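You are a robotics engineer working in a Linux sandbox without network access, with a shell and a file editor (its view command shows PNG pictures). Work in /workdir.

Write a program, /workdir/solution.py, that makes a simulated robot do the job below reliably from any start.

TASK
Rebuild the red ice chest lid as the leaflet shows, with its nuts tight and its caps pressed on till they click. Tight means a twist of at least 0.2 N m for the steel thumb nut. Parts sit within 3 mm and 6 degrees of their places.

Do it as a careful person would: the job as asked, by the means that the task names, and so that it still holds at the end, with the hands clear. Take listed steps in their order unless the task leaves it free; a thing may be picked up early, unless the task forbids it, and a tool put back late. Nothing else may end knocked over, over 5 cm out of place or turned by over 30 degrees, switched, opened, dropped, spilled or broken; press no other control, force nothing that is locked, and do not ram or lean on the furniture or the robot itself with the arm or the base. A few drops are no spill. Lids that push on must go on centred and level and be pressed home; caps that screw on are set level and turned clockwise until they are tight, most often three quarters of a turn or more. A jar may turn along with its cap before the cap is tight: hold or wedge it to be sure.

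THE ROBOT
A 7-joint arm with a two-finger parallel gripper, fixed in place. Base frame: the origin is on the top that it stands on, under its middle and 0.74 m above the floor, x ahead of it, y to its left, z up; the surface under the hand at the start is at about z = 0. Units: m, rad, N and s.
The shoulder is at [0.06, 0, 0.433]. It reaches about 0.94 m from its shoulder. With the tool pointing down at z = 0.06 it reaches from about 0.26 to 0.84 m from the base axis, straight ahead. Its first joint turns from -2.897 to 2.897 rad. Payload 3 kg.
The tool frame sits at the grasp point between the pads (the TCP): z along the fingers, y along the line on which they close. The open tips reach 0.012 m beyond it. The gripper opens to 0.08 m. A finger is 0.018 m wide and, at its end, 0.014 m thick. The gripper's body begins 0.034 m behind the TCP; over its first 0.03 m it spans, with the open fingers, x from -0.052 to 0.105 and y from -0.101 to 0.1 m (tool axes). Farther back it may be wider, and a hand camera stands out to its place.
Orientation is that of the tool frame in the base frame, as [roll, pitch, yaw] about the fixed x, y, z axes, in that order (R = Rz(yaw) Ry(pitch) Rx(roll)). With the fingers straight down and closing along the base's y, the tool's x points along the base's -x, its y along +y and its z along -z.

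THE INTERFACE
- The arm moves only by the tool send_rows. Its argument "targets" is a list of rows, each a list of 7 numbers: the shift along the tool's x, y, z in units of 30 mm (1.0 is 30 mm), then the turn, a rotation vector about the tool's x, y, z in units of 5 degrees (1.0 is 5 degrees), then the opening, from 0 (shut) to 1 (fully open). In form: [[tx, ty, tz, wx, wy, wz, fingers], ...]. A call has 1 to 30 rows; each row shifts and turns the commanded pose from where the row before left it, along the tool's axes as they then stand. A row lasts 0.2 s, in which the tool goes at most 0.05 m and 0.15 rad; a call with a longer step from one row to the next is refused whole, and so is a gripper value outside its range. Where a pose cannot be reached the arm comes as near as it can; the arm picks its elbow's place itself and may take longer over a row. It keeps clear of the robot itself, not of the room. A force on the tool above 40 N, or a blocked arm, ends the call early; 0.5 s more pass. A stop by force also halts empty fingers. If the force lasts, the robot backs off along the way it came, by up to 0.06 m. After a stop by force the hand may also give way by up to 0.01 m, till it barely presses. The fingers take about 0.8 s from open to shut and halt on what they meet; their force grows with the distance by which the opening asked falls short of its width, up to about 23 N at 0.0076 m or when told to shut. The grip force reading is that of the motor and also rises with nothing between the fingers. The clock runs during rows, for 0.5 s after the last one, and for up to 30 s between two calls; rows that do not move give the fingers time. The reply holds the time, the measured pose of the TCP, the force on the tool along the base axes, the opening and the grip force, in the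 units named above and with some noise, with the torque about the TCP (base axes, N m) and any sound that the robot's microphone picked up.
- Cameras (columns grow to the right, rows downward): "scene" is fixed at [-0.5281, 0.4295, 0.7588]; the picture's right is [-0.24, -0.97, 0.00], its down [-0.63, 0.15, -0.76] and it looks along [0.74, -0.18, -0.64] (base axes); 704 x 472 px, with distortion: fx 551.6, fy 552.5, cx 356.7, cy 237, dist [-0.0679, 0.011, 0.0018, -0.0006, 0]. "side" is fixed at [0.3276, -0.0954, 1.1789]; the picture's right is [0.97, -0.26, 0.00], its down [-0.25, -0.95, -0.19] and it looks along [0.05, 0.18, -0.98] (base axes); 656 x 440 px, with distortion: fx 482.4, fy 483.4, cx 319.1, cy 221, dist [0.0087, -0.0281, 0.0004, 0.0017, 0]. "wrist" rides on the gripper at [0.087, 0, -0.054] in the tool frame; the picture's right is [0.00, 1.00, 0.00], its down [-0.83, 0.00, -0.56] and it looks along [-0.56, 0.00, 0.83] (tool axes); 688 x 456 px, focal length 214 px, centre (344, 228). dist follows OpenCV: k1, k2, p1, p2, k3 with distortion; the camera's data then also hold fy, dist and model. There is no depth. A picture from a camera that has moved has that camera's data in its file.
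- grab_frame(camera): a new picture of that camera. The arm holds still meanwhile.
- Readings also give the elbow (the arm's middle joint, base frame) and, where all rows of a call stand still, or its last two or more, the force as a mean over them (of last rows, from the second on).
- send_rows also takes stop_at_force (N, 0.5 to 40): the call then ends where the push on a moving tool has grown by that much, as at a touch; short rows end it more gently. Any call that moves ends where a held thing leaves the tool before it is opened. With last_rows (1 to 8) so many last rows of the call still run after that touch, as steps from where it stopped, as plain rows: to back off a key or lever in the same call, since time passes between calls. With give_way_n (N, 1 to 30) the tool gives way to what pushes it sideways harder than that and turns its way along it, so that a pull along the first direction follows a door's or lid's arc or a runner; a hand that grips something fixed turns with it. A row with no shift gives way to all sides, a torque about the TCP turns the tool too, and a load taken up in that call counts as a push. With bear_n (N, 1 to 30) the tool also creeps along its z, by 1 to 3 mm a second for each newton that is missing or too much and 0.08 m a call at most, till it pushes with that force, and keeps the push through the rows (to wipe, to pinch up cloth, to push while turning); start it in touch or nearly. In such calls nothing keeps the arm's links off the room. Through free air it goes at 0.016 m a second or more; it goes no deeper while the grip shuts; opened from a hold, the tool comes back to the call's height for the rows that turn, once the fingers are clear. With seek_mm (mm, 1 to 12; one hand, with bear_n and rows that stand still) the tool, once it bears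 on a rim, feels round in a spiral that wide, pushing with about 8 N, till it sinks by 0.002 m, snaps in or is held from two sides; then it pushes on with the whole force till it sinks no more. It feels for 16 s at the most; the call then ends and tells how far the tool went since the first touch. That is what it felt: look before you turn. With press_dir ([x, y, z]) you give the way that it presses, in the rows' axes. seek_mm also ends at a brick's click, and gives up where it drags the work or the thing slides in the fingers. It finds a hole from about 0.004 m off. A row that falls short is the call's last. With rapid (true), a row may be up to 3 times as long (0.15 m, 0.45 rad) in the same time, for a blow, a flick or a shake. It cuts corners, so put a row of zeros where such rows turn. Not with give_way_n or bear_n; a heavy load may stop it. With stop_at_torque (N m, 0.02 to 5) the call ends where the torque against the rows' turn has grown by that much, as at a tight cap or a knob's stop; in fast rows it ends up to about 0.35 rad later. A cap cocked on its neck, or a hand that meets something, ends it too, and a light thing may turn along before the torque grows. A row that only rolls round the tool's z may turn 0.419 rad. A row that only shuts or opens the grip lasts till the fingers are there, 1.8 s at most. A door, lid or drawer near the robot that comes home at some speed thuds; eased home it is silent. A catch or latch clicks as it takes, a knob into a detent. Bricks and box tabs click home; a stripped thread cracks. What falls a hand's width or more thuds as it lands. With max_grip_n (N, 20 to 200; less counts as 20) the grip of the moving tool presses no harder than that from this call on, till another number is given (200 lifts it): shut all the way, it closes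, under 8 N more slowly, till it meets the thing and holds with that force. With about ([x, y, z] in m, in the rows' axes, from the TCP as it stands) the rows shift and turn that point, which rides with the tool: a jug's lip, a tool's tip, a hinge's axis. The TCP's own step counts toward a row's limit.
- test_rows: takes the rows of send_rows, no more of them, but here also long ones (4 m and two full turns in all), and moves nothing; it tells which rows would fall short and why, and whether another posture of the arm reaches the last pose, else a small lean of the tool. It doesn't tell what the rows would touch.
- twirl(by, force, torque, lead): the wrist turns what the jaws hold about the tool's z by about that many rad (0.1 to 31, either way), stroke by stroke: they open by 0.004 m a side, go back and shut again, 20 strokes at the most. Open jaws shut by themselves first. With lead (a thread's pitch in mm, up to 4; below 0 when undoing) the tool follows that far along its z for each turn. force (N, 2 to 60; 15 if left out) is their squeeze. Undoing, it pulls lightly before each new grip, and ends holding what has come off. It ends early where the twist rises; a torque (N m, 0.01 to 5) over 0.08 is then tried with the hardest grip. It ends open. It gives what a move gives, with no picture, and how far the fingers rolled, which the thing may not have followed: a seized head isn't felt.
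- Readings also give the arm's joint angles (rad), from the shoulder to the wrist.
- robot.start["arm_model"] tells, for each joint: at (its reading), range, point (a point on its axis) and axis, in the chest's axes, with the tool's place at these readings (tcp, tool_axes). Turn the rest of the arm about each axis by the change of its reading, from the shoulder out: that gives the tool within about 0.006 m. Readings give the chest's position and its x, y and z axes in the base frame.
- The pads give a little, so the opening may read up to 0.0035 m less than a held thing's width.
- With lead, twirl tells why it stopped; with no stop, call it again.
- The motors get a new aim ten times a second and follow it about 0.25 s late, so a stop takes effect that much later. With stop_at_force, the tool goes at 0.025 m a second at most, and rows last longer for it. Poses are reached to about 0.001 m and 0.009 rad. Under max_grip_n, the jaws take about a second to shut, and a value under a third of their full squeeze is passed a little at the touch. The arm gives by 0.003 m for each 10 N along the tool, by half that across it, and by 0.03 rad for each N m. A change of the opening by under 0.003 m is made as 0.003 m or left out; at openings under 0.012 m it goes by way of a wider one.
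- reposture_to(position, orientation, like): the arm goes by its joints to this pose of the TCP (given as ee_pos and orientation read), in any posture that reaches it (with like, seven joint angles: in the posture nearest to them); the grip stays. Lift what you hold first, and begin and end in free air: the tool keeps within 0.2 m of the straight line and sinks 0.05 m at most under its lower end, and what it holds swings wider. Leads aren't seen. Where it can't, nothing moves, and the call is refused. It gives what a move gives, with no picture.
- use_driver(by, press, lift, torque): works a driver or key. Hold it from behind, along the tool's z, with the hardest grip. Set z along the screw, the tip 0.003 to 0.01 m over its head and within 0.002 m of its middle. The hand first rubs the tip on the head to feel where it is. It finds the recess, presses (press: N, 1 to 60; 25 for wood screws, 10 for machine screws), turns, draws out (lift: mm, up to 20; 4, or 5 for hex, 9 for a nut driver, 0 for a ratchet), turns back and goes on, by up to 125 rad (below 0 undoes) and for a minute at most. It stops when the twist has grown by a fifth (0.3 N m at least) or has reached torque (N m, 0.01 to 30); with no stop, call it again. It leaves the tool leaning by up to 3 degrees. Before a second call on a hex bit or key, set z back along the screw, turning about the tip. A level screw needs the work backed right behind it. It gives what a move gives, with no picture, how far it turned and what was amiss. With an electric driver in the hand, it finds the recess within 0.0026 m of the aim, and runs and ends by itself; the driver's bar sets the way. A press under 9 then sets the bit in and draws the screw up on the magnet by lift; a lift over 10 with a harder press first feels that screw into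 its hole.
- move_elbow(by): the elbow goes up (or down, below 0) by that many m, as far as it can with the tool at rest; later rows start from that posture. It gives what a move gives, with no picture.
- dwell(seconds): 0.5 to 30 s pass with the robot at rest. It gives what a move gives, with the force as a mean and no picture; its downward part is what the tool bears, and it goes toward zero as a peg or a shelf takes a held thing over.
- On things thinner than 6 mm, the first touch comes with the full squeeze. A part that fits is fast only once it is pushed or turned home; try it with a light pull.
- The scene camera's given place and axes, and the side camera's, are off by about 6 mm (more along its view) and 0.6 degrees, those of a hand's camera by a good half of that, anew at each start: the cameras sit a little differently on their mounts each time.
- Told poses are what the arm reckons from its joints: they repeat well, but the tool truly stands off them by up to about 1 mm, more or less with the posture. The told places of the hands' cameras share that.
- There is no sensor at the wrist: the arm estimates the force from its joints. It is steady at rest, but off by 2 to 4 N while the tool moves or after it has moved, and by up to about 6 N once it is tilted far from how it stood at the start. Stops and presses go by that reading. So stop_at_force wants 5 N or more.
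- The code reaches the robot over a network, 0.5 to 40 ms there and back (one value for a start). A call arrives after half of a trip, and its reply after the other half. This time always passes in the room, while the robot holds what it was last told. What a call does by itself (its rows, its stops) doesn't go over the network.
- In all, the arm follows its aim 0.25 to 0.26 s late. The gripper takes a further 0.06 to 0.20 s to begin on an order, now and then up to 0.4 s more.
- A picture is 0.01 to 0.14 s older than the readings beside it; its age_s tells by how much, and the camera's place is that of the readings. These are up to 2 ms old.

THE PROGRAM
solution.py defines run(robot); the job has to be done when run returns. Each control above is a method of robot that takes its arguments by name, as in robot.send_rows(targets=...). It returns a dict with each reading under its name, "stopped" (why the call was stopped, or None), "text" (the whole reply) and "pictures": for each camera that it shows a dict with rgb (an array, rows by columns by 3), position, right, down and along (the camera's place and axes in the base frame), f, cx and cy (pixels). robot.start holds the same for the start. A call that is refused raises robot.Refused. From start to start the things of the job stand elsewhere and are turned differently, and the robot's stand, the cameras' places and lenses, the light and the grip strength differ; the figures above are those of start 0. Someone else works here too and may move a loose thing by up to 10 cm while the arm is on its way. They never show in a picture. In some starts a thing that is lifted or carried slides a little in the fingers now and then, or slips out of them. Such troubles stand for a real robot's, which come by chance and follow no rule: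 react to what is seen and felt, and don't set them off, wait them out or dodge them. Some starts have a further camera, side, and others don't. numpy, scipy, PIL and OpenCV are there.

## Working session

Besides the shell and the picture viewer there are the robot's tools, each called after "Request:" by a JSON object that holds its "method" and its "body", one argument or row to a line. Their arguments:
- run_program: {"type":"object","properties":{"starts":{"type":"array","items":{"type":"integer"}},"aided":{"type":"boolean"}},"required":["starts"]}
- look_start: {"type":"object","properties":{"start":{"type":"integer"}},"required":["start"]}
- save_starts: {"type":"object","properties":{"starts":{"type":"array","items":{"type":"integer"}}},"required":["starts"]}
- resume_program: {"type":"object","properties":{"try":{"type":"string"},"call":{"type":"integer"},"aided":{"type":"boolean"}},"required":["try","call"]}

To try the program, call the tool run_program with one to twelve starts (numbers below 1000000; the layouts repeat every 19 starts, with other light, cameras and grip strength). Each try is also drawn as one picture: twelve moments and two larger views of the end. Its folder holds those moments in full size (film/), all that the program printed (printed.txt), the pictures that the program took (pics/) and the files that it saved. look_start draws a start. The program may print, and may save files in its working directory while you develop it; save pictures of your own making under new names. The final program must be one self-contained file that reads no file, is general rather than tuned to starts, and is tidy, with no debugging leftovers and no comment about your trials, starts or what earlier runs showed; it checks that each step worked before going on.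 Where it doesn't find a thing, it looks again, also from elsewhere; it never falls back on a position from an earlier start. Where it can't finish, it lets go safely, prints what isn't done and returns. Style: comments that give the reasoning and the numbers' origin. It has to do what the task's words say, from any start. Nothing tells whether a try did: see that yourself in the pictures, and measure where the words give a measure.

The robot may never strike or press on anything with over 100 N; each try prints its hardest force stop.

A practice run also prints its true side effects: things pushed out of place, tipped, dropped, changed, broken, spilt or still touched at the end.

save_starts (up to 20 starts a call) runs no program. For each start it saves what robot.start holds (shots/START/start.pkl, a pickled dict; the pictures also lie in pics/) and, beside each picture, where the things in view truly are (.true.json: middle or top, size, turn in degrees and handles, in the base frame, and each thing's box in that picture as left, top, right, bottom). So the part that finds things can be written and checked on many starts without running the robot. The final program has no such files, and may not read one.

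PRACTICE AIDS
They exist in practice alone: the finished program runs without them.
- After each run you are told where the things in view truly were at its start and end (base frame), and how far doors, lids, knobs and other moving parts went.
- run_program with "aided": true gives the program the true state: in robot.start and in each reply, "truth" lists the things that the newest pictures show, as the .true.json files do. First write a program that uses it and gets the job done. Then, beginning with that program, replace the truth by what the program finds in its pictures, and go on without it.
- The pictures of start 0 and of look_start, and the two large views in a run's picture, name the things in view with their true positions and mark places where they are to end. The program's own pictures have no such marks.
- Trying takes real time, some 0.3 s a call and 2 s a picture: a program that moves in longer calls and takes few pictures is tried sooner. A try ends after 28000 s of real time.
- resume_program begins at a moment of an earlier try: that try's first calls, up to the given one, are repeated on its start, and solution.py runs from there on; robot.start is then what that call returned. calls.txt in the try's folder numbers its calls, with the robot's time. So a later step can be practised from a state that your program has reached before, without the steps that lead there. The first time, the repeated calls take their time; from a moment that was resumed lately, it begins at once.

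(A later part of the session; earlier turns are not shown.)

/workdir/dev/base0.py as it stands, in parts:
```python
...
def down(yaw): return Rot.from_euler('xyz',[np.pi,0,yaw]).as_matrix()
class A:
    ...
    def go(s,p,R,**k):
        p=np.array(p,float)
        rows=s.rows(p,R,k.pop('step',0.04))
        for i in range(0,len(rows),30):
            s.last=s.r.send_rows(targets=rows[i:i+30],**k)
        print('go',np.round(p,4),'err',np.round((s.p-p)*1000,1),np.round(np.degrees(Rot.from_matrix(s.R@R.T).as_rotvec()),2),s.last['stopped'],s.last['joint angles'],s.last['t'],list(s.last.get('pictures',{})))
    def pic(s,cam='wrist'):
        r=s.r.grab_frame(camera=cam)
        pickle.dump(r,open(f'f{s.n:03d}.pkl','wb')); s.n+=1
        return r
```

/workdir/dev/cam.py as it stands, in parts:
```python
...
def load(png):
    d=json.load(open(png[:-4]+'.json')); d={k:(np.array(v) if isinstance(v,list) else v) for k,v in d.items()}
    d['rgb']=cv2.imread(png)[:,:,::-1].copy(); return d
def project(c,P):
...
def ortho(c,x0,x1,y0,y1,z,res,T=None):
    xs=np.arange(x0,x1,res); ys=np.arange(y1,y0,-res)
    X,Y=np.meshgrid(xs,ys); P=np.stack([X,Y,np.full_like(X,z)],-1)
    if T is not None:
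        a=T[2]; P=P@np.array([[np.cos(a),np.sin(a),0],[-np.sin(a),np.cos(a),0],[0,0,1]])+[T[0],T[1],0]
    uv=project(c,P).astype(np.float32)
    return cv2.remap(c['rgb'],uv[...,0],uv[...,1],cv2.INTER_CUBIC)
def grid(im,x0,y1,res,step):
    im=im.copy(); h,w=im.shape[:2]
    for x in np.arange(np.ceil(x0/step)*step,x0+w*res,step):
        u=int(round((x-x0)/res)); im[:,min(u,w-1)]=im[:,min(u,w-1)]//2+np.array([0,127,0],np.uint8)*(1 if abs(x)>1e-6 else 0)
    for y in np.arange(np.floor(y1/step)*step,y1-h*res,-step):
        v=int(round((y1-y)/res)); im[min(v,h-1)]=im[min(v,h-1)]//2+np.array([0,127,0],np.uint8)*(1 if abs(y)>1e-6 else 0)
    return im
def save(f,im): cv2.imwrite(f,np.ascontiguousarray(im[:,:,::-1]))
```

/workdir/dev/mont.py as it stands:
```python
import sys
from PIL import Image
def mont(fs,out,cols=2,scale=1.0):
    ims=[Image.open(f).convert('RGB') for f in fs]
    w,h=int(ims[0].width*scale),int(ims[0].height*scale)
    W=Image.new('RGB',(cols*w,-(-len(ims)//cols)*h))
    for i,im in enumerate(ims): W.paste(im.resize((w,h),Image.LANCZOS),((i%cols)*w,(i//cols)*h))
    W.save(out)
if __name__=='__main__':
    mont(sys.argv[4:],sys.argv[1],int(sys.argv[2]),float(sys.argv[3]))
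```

View /tmp/a.png

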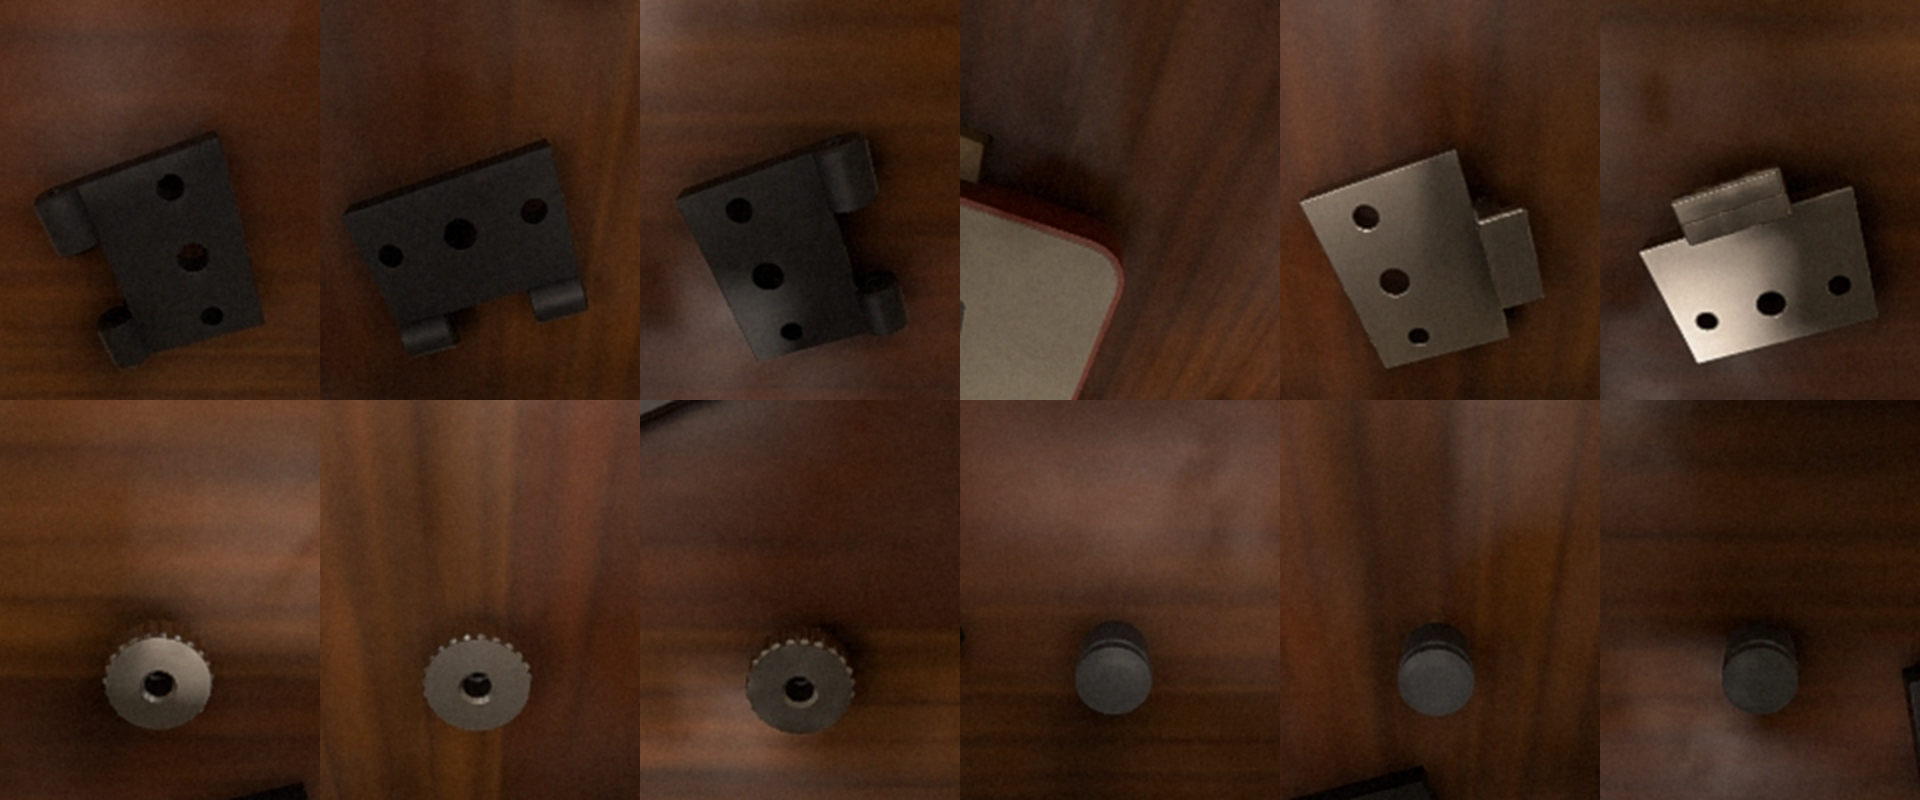

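```bash
cd /workdir; sed -n 41,56p runs/004_start17/printed.txt; python3 - <<'EOF'
import sys,glob; sys.path.insert(0,'dev')
from cam import *
fs=sorted(glob.glob('runs/004_start17/pics/*wrist.png'))[1:10]
T=(0.26,-0.31,-np.pi/2)
ims=[grid(ortho(load(fs[i]),-0.17,0.17,-0.12,0.12,0.025,0.0004,T),-0.17,0.12,0.0004,0.05) for i in (0,2,4,8)]
save('/tmp/a.png',np.vstack([np.hstack(ims[:2]),np.hstack(ims[2:])]))
print(open(fs[0][:-4]+'.json').read())
print(pickle.load(open('runs/004_start17/f000.pkl','rb'))['pictures']['wrist']['position'])
EOF
```

```text
go [ 0.105 -0.368  0.045] err [-0.3 -0.6 -0.5] [-0.32  0.46 -0.2 ] None [-1.428, 0.62, -0.052, 2.649, -0.171, -0.133, -1.299] 48.3 []
go [ 0.065 -0.368  0.1  ] err [ 0.   1.3 -0.1] [-0.21 -0.12  0.38] None [-1.616, 0.405, -0.002, 2.744, -0.246, -0.01, -1.379] 49.3 []
go [ 0.065 -0.368  0.1  ] err [-0.5 -1.2 -0.4] [ 0.52 -0.09 -0.5 ] None [-1.428, 0.41, -0.024, 2.716, 0.469, 0.028, -0.339] 52.6 []
go [ 0.065 -0.408  0.045] err [ 0.9 -0.5  0.8] [ 0.23 -0.21  0.18] None [-1.484, 0.635, 0.019, 2.527, 0.459, -0.019, -0.358] 53.6 []
go [ 0.065 -0.368  0.1  ] err [-0.5  1.   0. ] [-0.69  0.2   0.18] None [-1.45, 0.41, 0.003, 2.731, 0.473, -0.014, -0.353] 54.6 []
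go [ 0.065 -0.368  0.1  ] err [ 0.8 -0.5 -0.4] [0.15 0.   0.11] None [-1.105, 0.447, -0.232, 2.648, 1.03, 0.117, 0.798] 57.9 []
go [ 0.025 -0.368  0.045] err [-0.6  0.2  0. ] [ 0.21  0.11 -0.11] None [-1.478, 0.642, 0.037, 2.512, 1.246, -0.026, 0.449] 58.9 []
go [ 0.065 -0.368  0.1  ] err [0.  0.5 0.1] [ 0.21  0.23 -0.17] None [-1.103, 0.443, -0.234, 2.653, 1.014, 0.115, 0.815] 59.9 []
go [ 0.306 -0.535  0.1  ] err [-145.3  101.7    1.5] [ -0.49  -0.11 109.81] None [-0.063, 1.052, -1.065, 2.381, 1.532, 0.867, 2.072] 62.7 []
go [ 0.346 -0.535  0.045] err [-186.5  102.2   56.1] [ -0.49  -0.11 109.7 ] None [-0.066, 1.051, -1.063, 2.382, 1.532, 0.864, 2.07] 63.4 []
go [ 0.306 -0.535  0.1  ] err [-146.5  102.3    1.1] [ -0.49  -0.11 109.7 ] None [-0.066, 1.051, -1.061, 2.382, 1.532, 0.862, 2.07] 64.2 []
go [ 0.306 -0.535  0.1  ] err [ 0.1 -0.2 -1. ] [-0.11  0.32  0.01] None [-0.23, 1.084, -0.925, 1.915, 1.21, 0.85, -0.271] 69.6 []
go [ 0.306 -0.575  0.045] err [1.1 0.4 0.5] [ 0.23 -0.21  0.01] None [-0.374, 1.237, -0.855, 1.703, 1.246, 0.857, -0.258] 70.5 []
go [ 0.306 -0.535  0.1  ] err [-0.5 -0.1 -0.2] [-0.17 -0.26 -0.1 ] None [-0.227, 1.082, -0.93, 1.922, 1.229, 0.852, -0.283] 71.5 []
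go [ 0.306 -0.535  0.1  ] err [-0.6  0.3 -0.2] [-0.09  0.23  0.  ] None [-0.152, 1.187, -1.028, 1.911, 1.328, 0.953, 1.265] 74.8 []
go [ 0.266 -0.535  0.045] err [ 0.9 -0.4  0.4] [-0.09  0.11  0.23] None [-0.25, 1.251, -0.934, 1.894, 1.415, 0.88, 1.155] 75.8 []
{"position": [0.2186, -0.3094, 0.2131], "right": [0.0001, 1.0, 0.0013], "down": [0.8267, -0.0008, 0.5627], "along": [0.5627, 0.0011, -0.8267], "f": 213.8, "cx": 344.0, "cy": 228.0, "age_s": 0.018}
[ 0.2186 -0.3094  0.2131]
```

View /tmp/a.png

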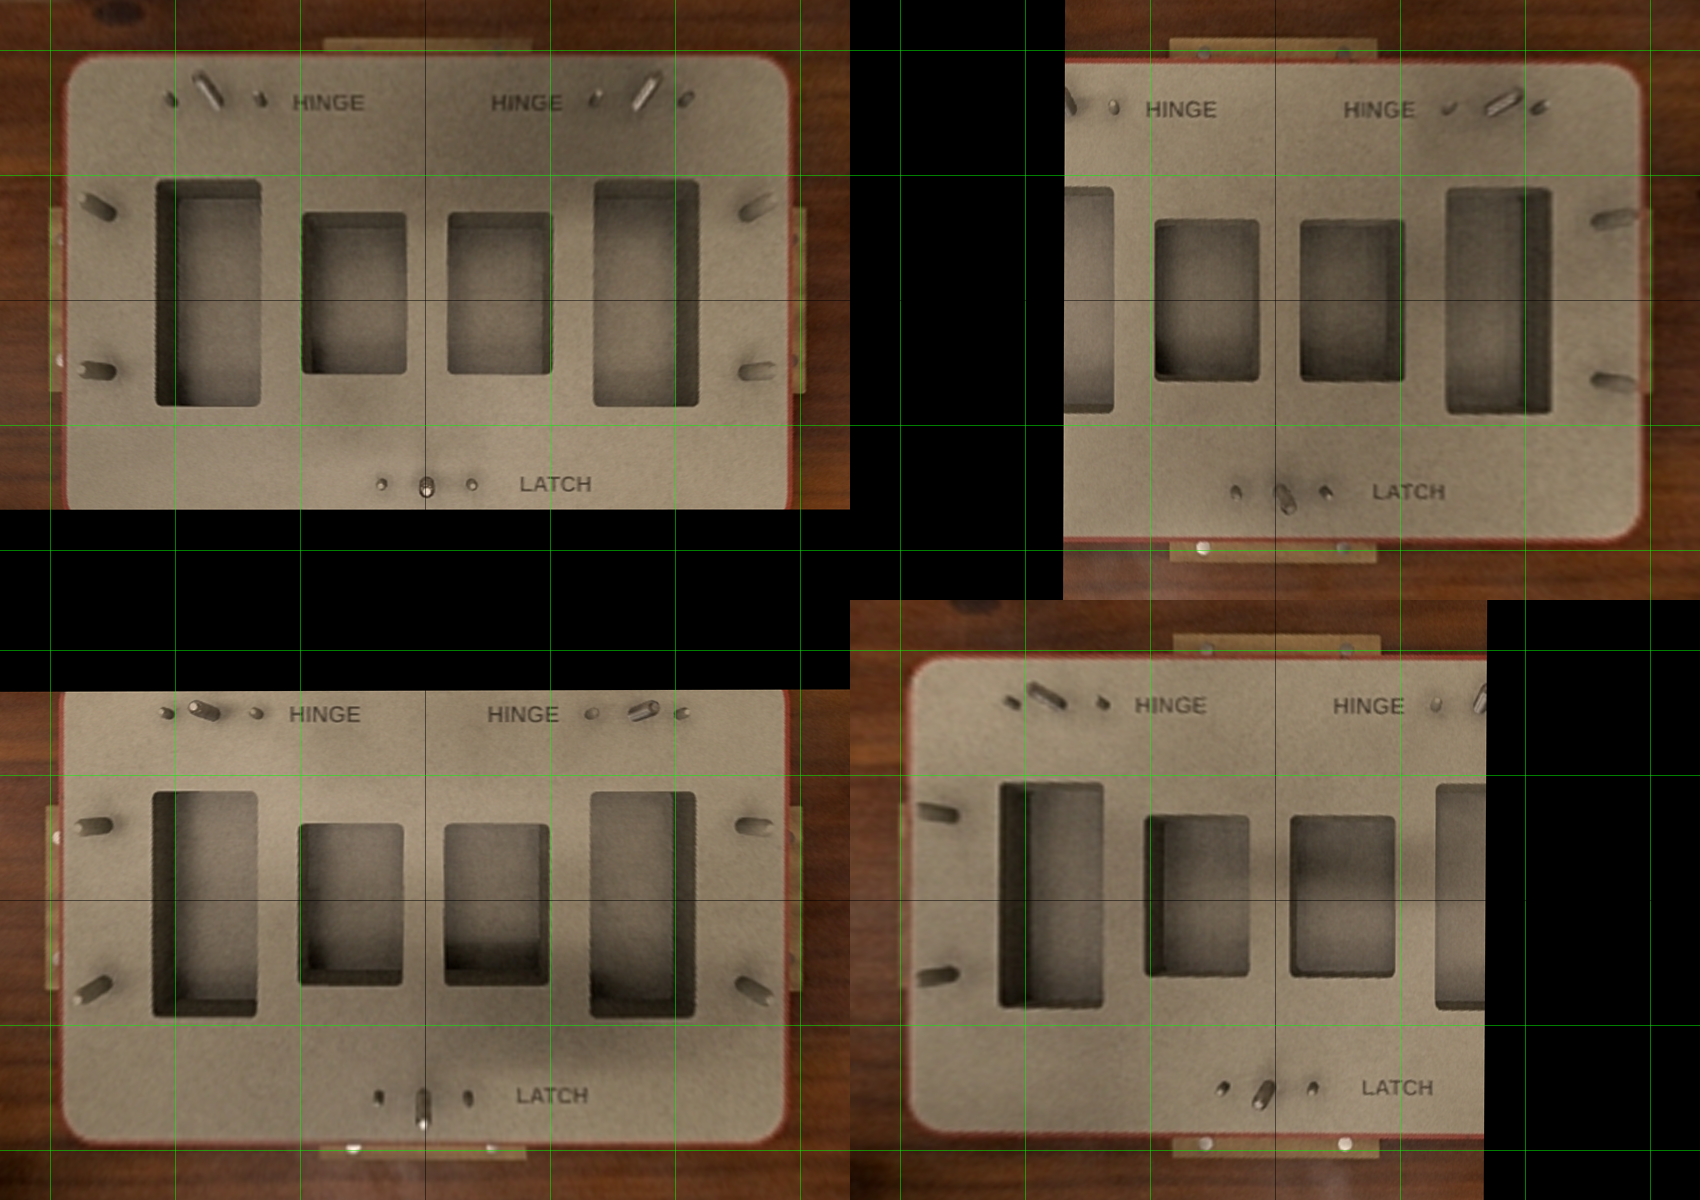

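```bash
cd /workdir; cat > dev/fit0.py <<'EOF'
import sys,glob; sys.path.insert(0,'dev')
from cam import *
from scipy.spatial.transform import Rotation as Rot
from scipy.optimize import least_squares
from scipy.ndimage import map_coordinates, gaussian_filter1d
def corr(c,k):
    M=np.stack([c['right'],c['down'],c['along']],1); U,_,V=np.linalg.svd(M); M=U@V
    d=dict(c); d['position']=c['position']+M@k[:3]; M=M@Rot.from_rotvec(k[3:6]).as_matrix()
    d['right'],d['down'],d['along']=M.T
    if len(k)>6: d['f']=c['f']*(1+k[6])
    return d
def rect(cx,cy,w,h,z,m,n=10):
    P=[];N=[]
    for t in np.linspace(-1,1,n):
        for s in (-1,1):
            P.append([cx+s*w/2,cy+t*(h/2-m),z]);N.append([s,0,0])
            P.append([cx+t*(w/2-m),cy+s*h/2,z]);N.append([0,s,0])
    return P,N
def model(g):
    z,xl,xs,w,hl,hs,W,H=g
    P=[];N=[];K=[]
    for cx,h in ((-xl,hl),(-xs,hs),(xs,hs),(xl,hl)):
        p,n=rect(cx,0,w,h,z,0.006); P+=p;N+=n;K+=[0]*len(p)
    p,n=rect(0,0,W,H,z,0.02,30); P+=p;N+=n;K+=[1]*len(p)
    return np.array(P),np.array(N,float),np.array(K)
def place(P,T,tr=True):
    a=T[2]; return P@np.array([[np.cos(a),np.sin(a),0],[-np.sin(a),np.cos(a),0],[0,0,1]])+(np.array([T[0],T[1],0]) if tr else 0)
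def measure(c,P,N,K,rng):
    uv=project(c,P); t=np.cross(N,[0,0,1.]); tv=project(c,P+t*1e-3)-uv; tv/=np.linalg.norm(tv,axis=1,keepdims=True)+1e-9
    n=np.stack([-tv[:,1],tv[:,0]],1); n*=np.sign(((project(c,P+N*1e-3)-uv)*n).sum(1))[:,None]
    s=np.arange(-rng-2,rng+2.01,0.25)
    G=c['rgb'][:,:,1].astype(float)
    prof=0
    for o in (-2,-1,0,1,2):
        q=uv[:,None]+s[None,:,None]*n[:,None]+o*tv[:,None]
        prof=prof+map_coordinates(G,[q[...,1],q[...,0]],order=1)/5
    d=gaussian_filter1d(prof,2.5,axis=1,order=1)*4*np.where(K==0,1,-1)[:,None]
    d[:,:8]=0;d[:,-8:]=0
    i=d.argmax(1).clip(1,len(s)-2); r=np.arange(len(i)); a,b,cc=d[r,i-1],d[r,i],d[r,i+1]
    off=s[i]+0.25*0.5*(a-cc)/np.minimum(a-2*b+cc,-1e-9)
    ok=(b>4)&(uv[:,0]>8)&(uv[:,0]<680)&(uv[:,1]>8)&(uv[:,1]<280)&(abs(off)<rng)
    return uv+off[:,None]*n,n,ok
if __name__=='__main__':
    fs=sorted(glob.glob('runs/004_start17/pics/*wrist.png'))[1:10]+['runs/003_start17/pics/%s_wrist.png'%s for s in ('002','022','024','026')]
    cs=[load(f) for f in fs]
    x=np.r_[np.zeros(7),0.26,-0.31,-np.pi/2,0.025,0.087,0.029,0.042,0.09,0.065,0.29,0.19]
    for freef in (0,1):
      for rng in (7,4,2,2):
        P,N,K=model(x[10:]); obs=[measure(corr(c,x[:7]),place(P,x[7:10]),place(N,x[7:10],0),K,rng) for c in cs]
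        def res(x):
            P=place(model(x[10:18])[0],x[7:10])
            return np.concatenate([((project(corr(c,x[:7]),P)-q)*n).sum(1)[ok] for c,(q,n,ok) in zip(cs,obs)]+[[x[6]*(0 if freef else 1e5)]])
        r=least_squares(res,x,loss='soft_l1',f_scale=0.3,x_scale=1e-3); x=r.x
      np.set_printoptions(suppress=True,linewidth=150)
      print(np.round(x[:3]*1e3,2),np.round(np.degrees(x[3:6]),3),x[6],np.round(x[7:9]*1e3,2),np.degrees(x[9]),np.round(x[10:]*1e3,2),np.median(abs(r.fun)),len(r.fun))
      if not freef: np.save('/tmp/k17.npy',x)
    P=model(x[10:])[0]
    for c,(q,n,ok) in zip(cs,obs):
        r=least_squares(lambda T:((project(corr(c,x[:7]),place(P,T)+[0,0,T[3]])-q)*n).sum(1)[ok],np.r_[x[7:10],0],loss='soft_l1',f_scale=0.3,x_scale=1e-3)
        print(np.round((r.x[:2]-x[7:9])*1e3,2),round(r.x[3]*1e3,2),round(np.degrees(r.x[2]-x[9]),3),round(np.median(abs(r.fun)),3),ok.sum())
EOF
python3 dev/fit0.py
```

```text
[ 0.35  1.18 -6.24] [0.049 0.113 0.02 ] 8.031602909022929e-08 [ 260.74 -309.99] -90.0590627506045 [ 28.7   88.54  29.5   42.78  91.7   65.74 291.74 191.75] 0.15327800186233553 3043
[ 0.35  1.51 -6.79] [0.06  0.113 0.019] 0.0009014269051418149 [ 260.74 -309.98] -90.05635812927724 [ 29.21  88.53  29.5   42.78  91.69  65.73 291.73 191.76] 0.1544331435942328 3044
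[-0.04  0.05] -0.03 0.016 0.087 250
[ 0.01 -0.13] 0.1 0.036 0.074 234
[0.06 0.36] -0.14 -0.007 0.114 218
[0.04 0.33] -0.26 0.018 0.083 234
[-0.16 -0.21] -0.01 0.016 0.133 250
[-0.1  -0.16] 0.18 -0.078 0.096 216
[ 0.05 -0.  ] 0.07 -0.019 0.093 250
[-0.19 -0.07] -0.18 0.045 0.092 234
[0.15 0.18] -0.4 -0.094 0.097 217
[ 0.06 -0.11] -0.1 0.012 0.112 280
[0.07 0.16] 0.25 -0.004 0.096 215
[-0.19  0.01] -0.04 -0.003 0.118 231
[ 0.07 -0.06] 0.05 0.026 0.099 214
```

```bash
cd /workdir; cat > dev/coarse0.py <<'EOF'
import sys,glob; sys.path.insert(0,'dev')
from cam import *
import time
def template(res,yaw):
    n=int(0.22/res); X,Y=np.meshgrid(np.arange(-n,n+1)*res,-np.arange(-n,n+1)*res)
    x=X*np.cos(yaw)+Y*np.sin(yaw); y=-X*np.sin(yaw)+Y*np.cos(yaw)
    deck=(abs(x)<0.146)&(abs(y)<0.096)
    pocket=((abs(abs(x)-0.0885)<0.0215)&(abs(y)<0.046))|((abs(abs(x)-0.0295)<0.0215)&(abs(y)<0.033))
    return deck,pocket,(abs(x)<0.165)&(abs(y)<0.115)&~deck,(abs(x)<0.125)&(abs(y)<0.06)&~pocket
out={}
for s in range(19):
    d=pickle.load(open(f'shots/{s}/start.pkl','rb')); res=0.004
    best=[]
    maps=[]
    for c in d['pictures'].values():
        im=ortho(c,-0.4,0.8,-0.7,0.7,0.025,res).astype(np.float32)+4
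        L=np.log(im[...,1]); maps.append((np.clip(L-cv2.GaussianBlur(L,(0,0),5),-0.15,0.15),))
    for yaw in np.radians(np.arange(0,180,3)):
        deck,pocket,out_,rib=template(res,yaw)
        t=np.where(deck,np.where(pocket,0.6,1),0).astype(np.float32); t=np.clip(t-cv2.GaussianBlur(t,(0,0),5),-0.15,0.15)
        sc=sum(np.maximum(cv2.filter2D(m[0],-1,t),0) for m in maps)/(t*t).sum()
        _,v,_,l=cv2.minMaxLoc(sc); best.append((v,-0.4+l[0]*res,0.7-l[1]*res,np.degrees(yaw)))
    best.sort(reverse=True); print(s,np.round(best[0],3),np.round([b for b in best if np.hypot(b[1]-best[0][1],b[2]-best[0][2])>0.03][0],3))
EOF
time python3 dev/coarse0.py
```

```text
0 [1.676 0.212 0.26  0.   ] [ 0.741  0.256  0.308 93.   ]
1 [ 1.635  0.392 -0.256  0.   ] [ 0.68   0.34  -0.304 90.   ]
2 [ 1.635e+00  4.440e-01 -6.800e-02  1.350e+02] [ 0.805  0.564  0.22  54.   ]
3 [1.01  0.008 0.256 0.   ] [ 0.539  0.096  0.324 75.   ]
4 [ 1.282  0.376 -0.264  0.   ] [ 0.652  0.704 -0.236 81.   ]
5 [  0.714   0.188   0.184 135.   ] [ 0.467  0.272  0.18  45.   ]
6 [1.105e+00 2.600e-01 8.400e-02 9.000e+01] [6.09e-01 5.40e-01 3.20e-02 1.74e+02]
7 [ 1.824e+00  2.600e-01 -1.200e-02  9.000e+01] [ 0.642  0.308 -0.048  9.   ]
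8 [ 1.467e+00  4.000e-01 -3.600e-02  1.350e+02] [ 6.91e-01  4.72e-01 -4.00e-02  4.50e+01]
9 [0.974 0.212 0.252 3.   ] [ 0.67   0.264  0.304 96.   ]
10 [ 1.884  0.256 -0.308 90.   ] [  0.822   0.304  -0.26  177.   ]
11 [ 1.949e+00  4.360e-01 -7.600e-02  1.350e+02] [ 6.60e-01  4.48e-01 -2.40e-02  3.00e+01]
12 [  1.163   0.208   0.268 177.   ] [ 0.608  0.16   0.304 90.   ]
13 [ 1.457e+00  4.480e-01 -6.800e-02  1.350e+02] [ 0.87   0.52  -0.076 45.   ]
14 [ 1.985e+00  4.400e-01 -6.800e-02  1.350e+02] [ 0.636  0.512 -0.072 45.   ]
15 [ 1.692e+00  4.440e-01 -6.800e-02  1.350e+02] [ 0.827  0.572  0.2   48.   ]
16 [1.09  0.208 0.264 0.   ] [ 0.605  0.264  0.316 90.   ]
17 [ 1.624  0.26  -0.312 90.   ] [ 0.612  0.304 -0.344 12.   ]
18 [ 1.646  0.264 -0.264 90.   ] [ 0.649  0.212 -0.228  9.   ]
real	0m24.213s
user	0m23.977s
sys	0m0.327s
```

```bash
cd /workdir; cat dev/base0.py > solution.py; cat >> solution.py <<'EOF'
def run(robot):
    a=A(robot)
    log=[]
    def raw(rows,tag,**k):
        a.last=robot.send_rows(targets=rows,**k)
        log.append((tag,rows,a.last['ee_pos'],a.last['orientation'],a.last['joint angles'],a.last['force']))
    t=time.time()
    a.last=robot.reposture_to(position=[0.28,-0.31,0.2],orientation=[np.pi,0,np.pi-0.3],like=[-0.95,0.0,0,2.78,0,0.32,-0.65]); print(a.last['text'],time.time()-t)
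    raw([[0,0,0,0,0,0,1]],'z')
    for i in range(25): raw([[0.15/30,0,0,0,0,0,1]],'x')
    for i in range(25): raw([[-0.15/30,0,0,0,0,0,1]],'x')
    rng=np.random.default_rng(0)
    for i in range(20):
        d=rng.normal(size=3)*0.3
        raw([[*d,0,0,0,1]],'r'); raw([[*-d,0,0,0,1]],'b')
    for i in range(6):
        raw([[0,0,-0.3,0,0,0,1]],'r'); raw([[0,0,0.3,0,0,0,1]],'v')
    pickle.dump(log,open('log.pkl','wb'))
    a.grip=0
    for xy,z in (((0.26+0.06,-0.31),0.05),((0.26-0.06,-0.22),0.05),((0.2,-0.52),0.025)):
        a.go([*xy,0.12],down(np.pi)); a.go([*xy,z],down(np.pi))
        a.go([*xy,z-0.025],down(np.pi),step=0.002,stop_at_force=5); print(a.last['text'])
        r=robot.dwell(seconds=0.5); print(r['ee_pos'],r['force'])
        for i in range(4):
            r=robot.send_rows(targets=[[0,0,1/30,0,0,0,0]]); print(r['ee_pos'],r['force'])
        a.last=r
        a.go([*xy,0.12],down(np.pi))
    # is the shell loose? grip the middle rib and pull lightly
    a.grip=0.45
    a.go([0.26,-0.31,0.12],down(np.pi)); a.go([0.26,-0.31,0.026],down(np.pi),stop_at_force=8)
    a.last=robot.send_rows(targets=[[0,0,0,0,0,0,0]]); a.grip=0; print(a.last['text'])
    a.go([0.26,-0.31,0.045],down(np.pi),step=0.002,stop_at_force=12); print(a.last['text']); a.pic(); a.pic('side')
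    a.go([0.26,-0.31,0.026],down(np.pi),step=0.002,stop_at_force=12)
    a.last=robot.send_rows(targets=[[0,0,0,0,0,0,0.45]]); a.grip=0.45
    a.go([0.26,-0.31,0.12],down(np.pi))
EOF
```

```text
(no output)
```

Request:
{"method": "run_program", "body": {
  "starts": [17]
}}

```text
start 17: the program ran to its end; ended at 123 s after 140 calls; force stops 0; side effects: none; picture: runs/005_start17/film.png
truly, at the start (base frame, m): long foam block middle [0.439, -0.49, 0.015], turned -31.0 degrees; short foam block middle [0.423, -0.178, 0.015], turned -1.0 degrees; short foam block middle [0.112, -0.568, 0.015], turned -55.0 degrees; long foam block middle [0.44, -0.371, 0.015], turned -9.0 degrees; lid liner middle [0.293, -0.025, 0.016], turned 0.0 degrees; hinge leaf middle [0.065, -0.368, 0.006], turned -161.0 degrees; hinge leaf middle [0.195, -0.723, 0.006], turned 123.0 degrees; latch catch middle [0.306, -0.535, 0.008], turned 108.0 degrees; steel thumb nut middle [0.54, -0.545, 0.009], turned -131.0 degrees; steel thumb nut middle [0.526, -0.664, 0.009], turned 66.0 degrees; steel thumb nut middle [-0.011, -0.402, 0.009], turned -29.0 degrees; press cap middle [0.396, -0.686, 0.009], turned -70.0 degrees; press cap middle [0.086, -0.302, 0.009], turned -107.0 degrees; press cap middle [0.465, -0.63, 0.009], turned -105.0 degrees; press cap middle [0.418, -0.639, 0.009], turned 142.0 degrees; lid shell middle [0.26, -0.31, 0.022], turned -90.0 degrees
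truly, at the end (base frame, m): long foam block middle [0.439, -0.49, 0.015], turned -31.0 degrees; short foam block middle [0.423, -0.178, 0.015], turned -1.0 degrees; short foam block middle [0.112, -0.568, 0.015], turned -55.0 degrees; long foam block middle [0.44, -0.371, 0.015], turned -9.0 degrees; lid liner middle [0.293, -0.025, 0.016], turned 0.0 degrees; hinge leaf middle [0.065, -0.368, 0.006], turned -161.0 degrees; hinge leaf middle [0.195, -0.723, 0.006], turned 123.0 degrees; latch catch middle [0.306, -0.535, 0.008], turned 108.0 degrees; steel thumb nut middle [0.54, -0.545, 0.009], turned -131.0 degrees; steel thumb nut middle [0.526, -0.664, 0.009], turned 66.0 degrees; steel thumb nut middle [-0.011, -0.402, 0.009], turned -29.0 degrees; press cap middle [0.396, -0.686, 0.009], turned -70.0 degrees; press cap middle [0.086, -0.302, 0.009], turned -107.0 degrees; press cap middle [0.465, -0.63, 0.009], turned -105.0 degrees; press cap middle [0.418, -0.639, 0.009], turned 142.0 degrees; lid shell middle [0.261, -0.311, 0.022], turned -90.0 degrees
51, -0.894] 103.2 []
t: 103.2
ee_pos: [0.2003, -0.5205, 0.0123]
orientation: [-3.137, 0.002, 3.141]
force: [0.3, -0.6, 1.9]
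ft_torque: [0.1, 0.05, -0.08]
opening: 0.0
gripper_force: 19.2
joint angles: [-1.56, 0.876, 0.176, 2.056, -0.569, 0.251, -0.894]
elbow: [0.0771, -0.2949, 0.5731]
joints allow a turn about the tool's z of: [4.189, -3.142]
chest position: [0.0, 0.0, 0.433]
chest axes: [[1.0, 0.0, 0.0], [0.0, 1.0, 0.0], [0.0, 0.0, 1.0]]
stopped in row 9: the force on the tool changed by as much as was asked; the commanded pose now lies on the row's line, as far along as the tool got
[0.2003, -0.5205, 0.0123] [0.3, -0.4, 1.5]
[0.2003, -0.5205, 0.0123] [0.0, 0.3, 4.1]
[0.2003, -0.5205, 0.0123] [-0.3, 1.2, 6.5]
[0.2003, -0.5205, 0.0123] [-0.6, 2.5, 9.4]
[0.2003, -0.5205, 0.0123] [-1.0, 3.4, 12.0]
go [ 0.2  -0.52  0.12] err [-0.2  1.4 -4.2] [-0.26 -0.11 -0.03] None [-1.67, 0.602, 0.309, 2.206, -0.473, 0.387, -0.972] 108.3 []
go [ 0.26 -0.31  0.12] err [-0.5 -0.8  1.7] [-0.21  0.   -0.09] None [-1.319, 0.339, 0.168, 2.73, -0.654, 0.094, -0.506] 110.1 []
go [ 0.26  -0.31   0.026] err [-0.4  0.8 -0.9] [ 0.49  0.11 -0.02] None [-0.99, 0.702, -0.15, 2.567, -0.726, -0.15, -0.384] 114.5 []
t: 115.6
ee_pos: [0.2595, -0.3093, 0.0251]
orientation: [3.136, -0.002, -3.141]
force: [0.7, 0.2, 1.0]
mean force: [0.83, -0.39, 1.41]
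ft_torque: [0.04, 0.0, -0.13]
opening: 0.0159
gripper_force: 23.9
joint angles: [-0.979, 0.702, -0.157, 2.567, -0.724, -0.155, -0.382]
elbow: [0.1979, -0.2278, 0.622]
joints allow a turn about the tool's z of: [4.189, -3.84]
chest position: [0.0, 0.0, 0.433]
chest axes: [[1.0, 0.0, 0.0], [0.0, 1.0, 0.0], [0.0, 0.0, 1.0]]
go [ 0.26  -0.31   0.045] err [-0.1 -0.2 -0.2] [ 0.02 -0.   -0.03] None [-1.012, 0.628, -0.133, 2.604, -0.735, -0.115, -0.387] 118.1 []
t: 118.1
ee_pos: [0.2599, -0.3102, 0.0448]
orientation: [-3.142, 0.0, 3.141]
force: [1.1, -0.6, -6.2]
ft_torque: [0.25, 0.06, -0.15]
opening: 0.0159
gripper_force: 24.3
joint angles: [-1.012, 0.628, -0.133, 2.604, -0.735, -0.115, -0.387]
elbow: [0.184, -0.2191, 0.6409]
joints allow a turn about the tool's z of: [4.189, -3.84]
chest position: [0.0, 0.0, 0.433]
chest axes: [[1.0, 0.0, -0.0001], [0.0, 1.0, 0.0001], [0.0001, -0.0001, 1.0]]
go [ 0.26  -0.31   0.026] err [ 0.3 -0.6 -0.3] [ 0.02 -0.   -0.03] None [-0.972, 0.702, -0.164, 2.567, -0.723, -0.161, -0.382] 120.8 []
go [ 0.26 -0.31  0.12] err [-0.4  0.4  0. ] [-0.09  0.   -0.03] None [-1.319, 0.344, 0.168, 2.728, -0.66, 0.093, -0.504] 123.1 []
```

```bash
cd /workdir; grep -v -E "chest|elbow|allow|ft_torque|orientation|gripper_f" runs/005_start17/printed.txt | head -42; python3 - <<'EOF'
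import pickle,numpy as np
from scipy.spatial.transform import Rotation as Rot
L=pickle.load(open('runs/005_start17/log.pkl','rb'))
R=Rot.from_euler('xyz',[np.pi,0,np.pi-0.3]).as_matrix(); p=np.array([0.28,-0.31,0.2]); p0=p.copy()
np.set_printoptions(suppress=True,linewidth=150)
for tag,rows,e,o,q,f in L:
    p=p+R@np.array(rows[0][:3])*0.03
    if tag!='r': print(tag,np.round((p-p0)*1e3,2),np.round((np.array(e)-p0)*1e3,1),np.round((np.array(e)-p)*1e3,1),np.round(np.degrees(Rot.from_matrix(Rot.from_euler('xyz',o).as_matrix()@R.T).as_rotvec()),2),q if tag in'z' else '')
EOF
ls runs/005_start17/pics; python3 dev/mont.py /tmp/a.png 2 1 runs/005_start17/pics/1*png
```

```text
t: 1.9
ee_pos: [0.2801, -0.3098, 0.1999]
force: [0.8, -0.1, 0.2]
opening: 0.0801
joint angles: [-1.197, 0.037, 0.237, 2.787, -0.038, 0.319, -0.623]
go [ 0.32 -0.31  0.12] err [ 0.1 -0.3 -0.2] [0.03 0.   0.09] None [-1.009, 0.37, 0.082, 2.653, -0.239, 0.124, -0.696] 79.3 []
go [ 0.32 -0.31  0.05] err [-0.5 -0.9  0.5] [ 0.03 -0.   -0.03] None [-0.918, 0.613, -0.014, 2.56, -0.269, -0.031, -0.661] 80.2 []
go [ 0.32  -0.31   0.025] err [-0.6  0.3 13.2] [ 0.03 -0.   -0.03] stopped in row 8: the force on the tool changed by as much as was asked; the commanded pose now lies on the row's line, as far along as the tool got [-0.904, 0.656, -0.024, 2.543, -0.267, -0.058, -0.658] 82.3 []
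t: 82.3
ee_pos: [0.3194, -0.3097, 0.0382]
force: [0.1, 1.5, 3.0]
opening: 0.0
joint angles: [-0.904, 0.656, -0.024, 2.543, -0.267, -0.058, -0.658]
stopped in row 8: the force on the tool changed by as much as was asked; the commanded pose now lies on the row's line, as far along as the tool got
[0.3194, -0.3099, 0.0382] [0.3, 1.3, 2.4]
[0.3194, -0.3099, 0.0382] [-0.2, 1.7, 5.3]
[0.3194, -0.3099, 0.0382] [-1.0, 2.7, 8.5]
[0.3194, -0.3099, 0.0382] [-1.4, 3.2, 11.3]
[0.3194, -0.3099, 0.0382] [-1.9, 3.5, 13.4]
go [ 0.32 -0.31  0.12] err [ 0.2  0.6 -3.7] [ 0.03 -0.   -0.03] None [-1.004, 0.38, 0.075, 2.651, -0.253, 0.113, -0.682] 87.5 []
go [ 0.2  -0.22  0.12] err [ 0.  -0.2 -0.4] [ 0.03 -0.   -0.03] None [-0.761, 0.283, -0.426, 3.021, -0.7, -0.18, -0.48] 89.4 []
go [ 0.2  -0.22  0.05] err [ 0.4 -0.5  0.2] [ 0.03 -0.   -0.03] None [-0.691, 0.674, -0.4, 2.892, -0.59, -0.452, -0.468] 90.4 []
go [ 0.2   -0.22   0.025] err [ 0.7 -0.3 13.1] [ 0.03 -0.   -0.03] stopped in row 8: the force on the tool changed by as much as was asked; the commanded pose now lies on the row's line, as far along as the tool got [-0.686, 0.731, -0.387, 2.868, -0.571, -0.485, -0.466] 92.6 []
t: 92.6
ee_pos: [0.2007, -0.2203, 0.0381]
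force: [0.3, -0.2, 1.2]
opening: 0.0
joint angles: [-0.686, 0.731, -0.387, 2.868, -0.571, -0.485, -0.466]
stopped in row 8: the force on the tool changed by as much as was asked; the commanded pose now lies on the row's line, as far along as the tool got
[0.2005, -0.2203, 0.0381] [0.3, -0.2, 0.9]
[0.2005, -0.2203, 0.0381] [-0.1, -0.1, 3.9]
[0.2005, -0.2203, 0.0381] [-0.5, 0.2, 7.3]
[0.2005, -0.2203, 0.0381] [-0.8, 0.4, 10.2]
[0.2005, -0.2203, 0.038] [-1.2, 0.7, 13.7]
go [ 0.2  -0.22  0.12] err [-0.4  0.3 -3.9] [-0.09  0.   -0.03] None [-0.742, 0.305, -0.44, 3.018, -0.698, -0.201, -0.478] 97.7 []
go [ 0.2  -0.52  0.12] err [0.1 0.4 0.2] [ 0.32 -0.   -0.02] None [-1.679, 0.597, 0.321, 2.199, -0.454, 0.414, -0.99] 99.8 []
go [ 0.2   -0.52   0.025] err [ 0.1 -1.1  0.8] [-0.26 -0.11 -0.03] None [-1.576, 0.841, 0.192, 2.077, -0.565, 0.269, -0.899] 101.0 []
go [ 0.2  -0.52  0.  ] err [ 0.3 -0.5 12.3] [-0.26 -0.11 -0.03] stopped in row 9: the force on the tool changed by as much as was asked; the commanded pose now lies on the row's line, as far along as the tool got [-1.56, 0.876, 0.176, 2.056, -0.569, 0.251, -0.894] 103.2 []
t: 103.2
ee_pos: [0.2003, -0.5205, 0.0123]
force: [0.3, -0.6, 1.9]
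opening: 0.0
z [0. 0. 0.] [-0.2  0.  -0.1] [-0.2  0.  -0.1] [0.06 0.1  0.08] [-1.199, 0.037, 0.237, 2.787, -0.033, 0.319, -0.63]
x [-0.14  0.04  0.  ] [-0.2 -0.1 -0.1] [-0.1 -0.1 -0.1] [0.06 0.1  0.02] 
x [-0.29  0.09  0.  ] [-0.2 -0.1 -0.1] [ 0.1 -0.2 -0.1] [0.06 0.1  0.02] 
x [-0.43  0.13  0.  ] [-0.2 -0.1 -0.1] [ 0.2 -0.2 -0.1] [0.06 0.1  0.02] 
x [-0.57  0.18  0.  ] [-0.2 -0.1 -0.1] [ 0.4 -0.3 -0.1] [-0.05  0.14  0.02] 
x [-0.72  0.22  0.  ] [-0.2 -0.1 -0.1] [ 0.5 -0.3 -0.1] [0.06 0.1  0.02] 
x [-0.86  0.27  0.  ] [-0.2 -0.1 -0.1] [ 0.7 -0.4 -0.1] [0.06 0.1  0.02] 
x [-1.    0.31  0.  ] [-0.2 -0.1 -0.1] [ 0.8 -0.4 -0.1] [0.06 0.1  0.02] 
x [-1.15  0.35  0.  ] [-0.2 -0.1 -0.1] [ 0.9 -0.5 -0.1] [-0.05  0.14  0.02] 
x [-1.29  0.4   0.  ] [-0.2 -0.1 -0.1] [ 1.1 -0.5 -0.1] [0.06 0.1  0.02] 
x [-1.43  0.44  0.  ] [-0.2 -0.1 -0.1] [ 1.2 -0.5 -0.1] [0.06 0.1  0.02] 
x [-1.58  0.49  0.  ] [-1.   0.6 -0.1] [ 0.6  0.1 -0.1] [-0.05  0.14  0.02] 
x [-1.72  0.53  0.  ] [-0.9  0.7 -0.2] [ 0.8  0.2 -0.2] [0.06 0.1  0.02] 
x [-1.86  0.58  0.  ] [-0.9  0.7 -0.2] [ 1.   0.1 -0.2] [0.06 0.1  0.02] 
x [-2.01  0.62  0.  ] [-0.9  0.7 -0.2] [ 1.1  0.1 -0.2] [0.06 0.1  0.02] 
x [-2.15  0.66  0.  ] [-0.9  0.7 -0.1] [ 1.2  0.  -0.1] [0.06 0.1  0.02] 
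x [-2.29  0.71  0.  ] [-0.9  0.7 -0.1] [ 1.4 -0.  -0.1] [0.06 0.1  0.02] 
x [-2.44  0.75  0.  ] [-1.8  0.3 -0.3] [ 0.6 -0.5 -0.3] [0.06 0.1  0.02] 
x [-2.58  0.8   0.  ] [-1.7  0.4 -0.3] [ 0.9 -0.4 -0.3] [-0.05  0.14  0.02] 
x [-2.72  0.84  0.  ] [-1.7  0.4 -0.3] [ 1.  -0.4 -0.3] [0.06 0.1  0.02] 
x [-2.87  0.89  0.  ] [-1.7  0.4 -0.3] [ 1.2 -0.5 -0.3] [-0.05  0.14  0.02] 
x [-3.01  0.93  0.  ] [-1.7  0.4 -0.3] [ 1.3 -0.5 -0.3] [0.06 0.1  0.02] 
x [-3.15  0.98  0.  ] [-1.7  0.4 -0.3] [ 1.5 -0.6 -0.3] [0.06 0.1  0.02] 
x [-3.3   1.02  0.  ] [-1.7  0.4 -0.3] [ 1.6 -0.6 -0.3] [0.06 0.1  0.02] 
x [-3.44  1.06  0.  ] [-1.7  0.4 -0.3] [ 1.7 -0.7 -0.3] [0.06 0.1  0.02] 
x [-3.58  1.11  0.  ] [-1.7  0.4 -0.3] [ 1.9 -0.7 -0.3] [0.06 0.1  0.02] 
x [-3.44  1.06  0.  ] [-1.7  0.4 -0.3] [ 1.7 -0.7 -0.3] [-0.05  0.14  0.02] 
x [-3.3   1.02  0.  ] [-1.7  0.4 -0.3] [ 1.6 -0.6 -0.3] [-0.05  0.14  0.02] 
x [-3.15  0.98  0.  ] [-1.7  0.4 -0.3] [ 1.5 -0.6 -0.3] [-0.05  0.14  0.02] 
x [-3.01  0.93  0.  ] [-1.7  0.4 -0.3] [ 1.3 -0.5 -0.3] [-0.05  0.14  0.02] 
x [-2.87  0.89  0.  ] [-1.7  0.4 -0.3] [ 1.2 -0.5 -0.3] [-0.05  0.14  0.02] 
x [-2.72  0.84  0.  ] [-1.7  0.4 -0.3] [ 1.  -0.4 -0.3] [-0.05  0.14  0.02] 
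x [-2.58  0.8   0.  ] [-1.7  0.4 -0.3] [ 0.9 -0.4 -0.3] [-0.05  0.14  0.02] 
x [-2.44  0.75  0.  ] [-1.7  0.4 -0.3] [ 0.7 -0.4 -0.3] [-0.05  0.14  0.02] 
x [-2.29  0.71  0.  ] [-1.7  0.4 -0.3] [ 0.6 -0.3 -0.3] [-0.05  0.14  0.02] 
x [-2.15  0.66  0.  ] [-1.7  0.4 -0.3] [ 0.4 -0.3 -0.3] [-0.05  0.14  0.02] 
x [-2.01  0.62  0.  ] [-1.7  0.4 -0.3] [ 0.3 -0.2 -0.3] [-0.05  0.14  0.02] 
x [-1.86  0.58  0.  ] [-0.9  0.6 -0.4] [ 1.   0.  -0.4] [-0.05  0.14  0.08] 
x [-1.72  0.53  0.  ] [-0.9  0.6 -0.4] [ 0.8  0.1 -0.4] [0.06 0.1  0.02] 
x [-1.58  0.49  0.  ] [-0.9  0.6 -0.4] [ 0.7  0.1 -0.4] [0.06 0.1  0.02] 
x [-1.43  0.44  0.  ] [-0.9  0.6 -0.4] [ 0.5  0.2 -0.4] [0.06 0.1  0.02] 
x [-1.29  0.4   0.  ] [-0.9  0.6 -0.4] [ 0.4  0.2 -0.4] [0.06 0.1  0.02] 
x [-1.15  0.35  0.  ] [-0.9  0.6 -0.4] [ 0.2  0.2 -0.4] [0.06 0.1  0.02] 
x [-1.    0.31  0.  ] [-0.9  0.6 -0.4] [ 0.1  0.3 -0.4] [0.06 0.1  0.02] 
x [-0.86  0.27  0.  ] [-0.9  0.6 -0.4] [-0.   0.3 -0.4] [0.06 0.1  0.02] 
x [-0.72  0.22  0.  ] [-0.9  0.6 -0.4] [-0.2  0.4 -0.4] [0.06 0.1  0.02] 
x [-0.57  0.18  0.  ] [-0.9  0.6 -0.4] [-0.3  0.4 -0.4] [0.06 0.1  0.02] 
x [-0.43  0.13  0.  ] [ 0.2 -0.1 -0.5] [ 0.6 -0.2 -0.5] [0.06 0.1  0.02] 
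x [-0.29  0.09  0.  ] [-0.2  0.1 -0.4] [ 0.1  0.  -0.4] [-0.05  0.14  0.02] 
x [-0.14  0.04  0.  ] [-0.2  0.1 -0.4] [-0.1  0.1 -0.4] [0.06 0.1  0.02] 
x [0. 0. 0.] [-0.2  0.1 -0.4] [-0.2  0.1 -0.4] [0.06 0.1  0.02] 
b [0. 0. 0.] [-0.2  0.2 -0.3] [-0.2  0.2 -0.3] [-0.05  0.14  0.08] 
b [0. 0. 0.] [-0.3  0.   0. ] [-0.3  0.   0. ] [-0.05  0.14  0.08] 
b [0. 0. 0.] [-0.6 -0.1 -0.1] [-0.6 -0.1 -0.1] [0.08 0.15 0.08] 
b [0. 0. 0.] [-0.2  0.2 -0.3] [-0.2  0.2 -0.3] [-0.07  0.08  0.08] 
b [0. 0. 0.] [-0.2  0.   0.2] [-0.2  0.   0.2] [0.05 0.04 0.08] 
b [0. 0. 0.] [-0.2  0.6 -0.4] [-0.2  0.6 -0.4] [-0.07  0.08  0.08] 
b [0. 0. 0.] [-0.2  0.4 -0.5] [-0.2  0.4 -0.5] [0.08 0.15 0.08] 
b [0. 0. 0.] [ 0.   0.2 -0.2] [ 0.   0.2 -0.2] [-0.04  0.19  0.02] 
b [0. 0. 0.] [ 0.3  0.1 -0.5] [ 0.3  0.1 -0.5] [0.08 0.15 0.08] 
b [0. 0. 0.] [-0.2 -0.4  0.1] [-0.2 -0.4  0.1] [-0.07  0.08  0.08] 
b [0. 0. 0.] [0.1 0.  0. ] [0.1 0.  0. ] [-0.07  0.08  0.02] 
b [0. 0. 0.] [0.  0.1 0.3] [0.  0.1 0.3] [0.08 0.15 0.02] 
b [0. 0. 0.] [-0.5  0.5 -0.4] [-0.5  0.5 -0.4] [0.05 0.04 0.08] 
b [0. 0. 0.] [-0.1  0.5  0.3] [-0.1  0.5  0.3] [-0.04  0.19  0.02] 
b [0. 0. 0.] [ 0.   0.6 -0.3] [ 0.   0.6 -0.3] [0.02 0.17 0.08] 
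b [0. 0. 0.] [ 0.5  0.8 -0.1] [ 0.5  0.8 -0.1] [0.   0.12 0.08] 
b [0. 0. 0.] [-0.1 -0.1  0.2] [-0.1 -0.1  0.2] [0.08 0.15 0.08] 
b [0. 0. 0.] [ 0.4  0.6 -0.5] [ 0.4  0.6 -0.5] [0.05 0.04 0.02] 
b [0. 0. 0.] [ 0.   0.2 -0.6] [ 0.   0.2 -0.6] [0.05 0.04 0.08] 
b [0. 0. 0.] [ 0.3 -0.1 -0.2] [ 0.3 -0.1 -0.2] [-0.04  0.19  0.02] 
v [0. 0. 0.] [-0.1  0.1 -0.3] [-0.1  0.1 -0.3] [0.08 0.15 0.08] 
v [0. 0. 0.] [-0.4  0.2  0.2] [-0.4  0.2  0.2] [0.05 0.04 0.08] 
v [0. 0. 0.] [0.5 0.1 0.1] [0.5 0.1 0.1] [0.08 0.15 0.08] 
v [0. 0. 0.] [0.3 0.4 0.2] [0.3 0.4 0.2] [0.08 0.15 0.08] 
v [0. 0. 0.] [ 0.3  0.1 -0.5] [ 0.3  0.1 -0.5] [0.08 0.15 0.08] 
v [0. 0. 0.] [0.2 0.4 0.2] [0.2 0.4 0.2] [0.05 0.04 0.08] 
000_scene.json
000_scene.png
000_side.json
000_side.png
000_wrist.json
000_wrist.png
157_wrist.json
157_wrist.png
158_side.json
158_side.png
```

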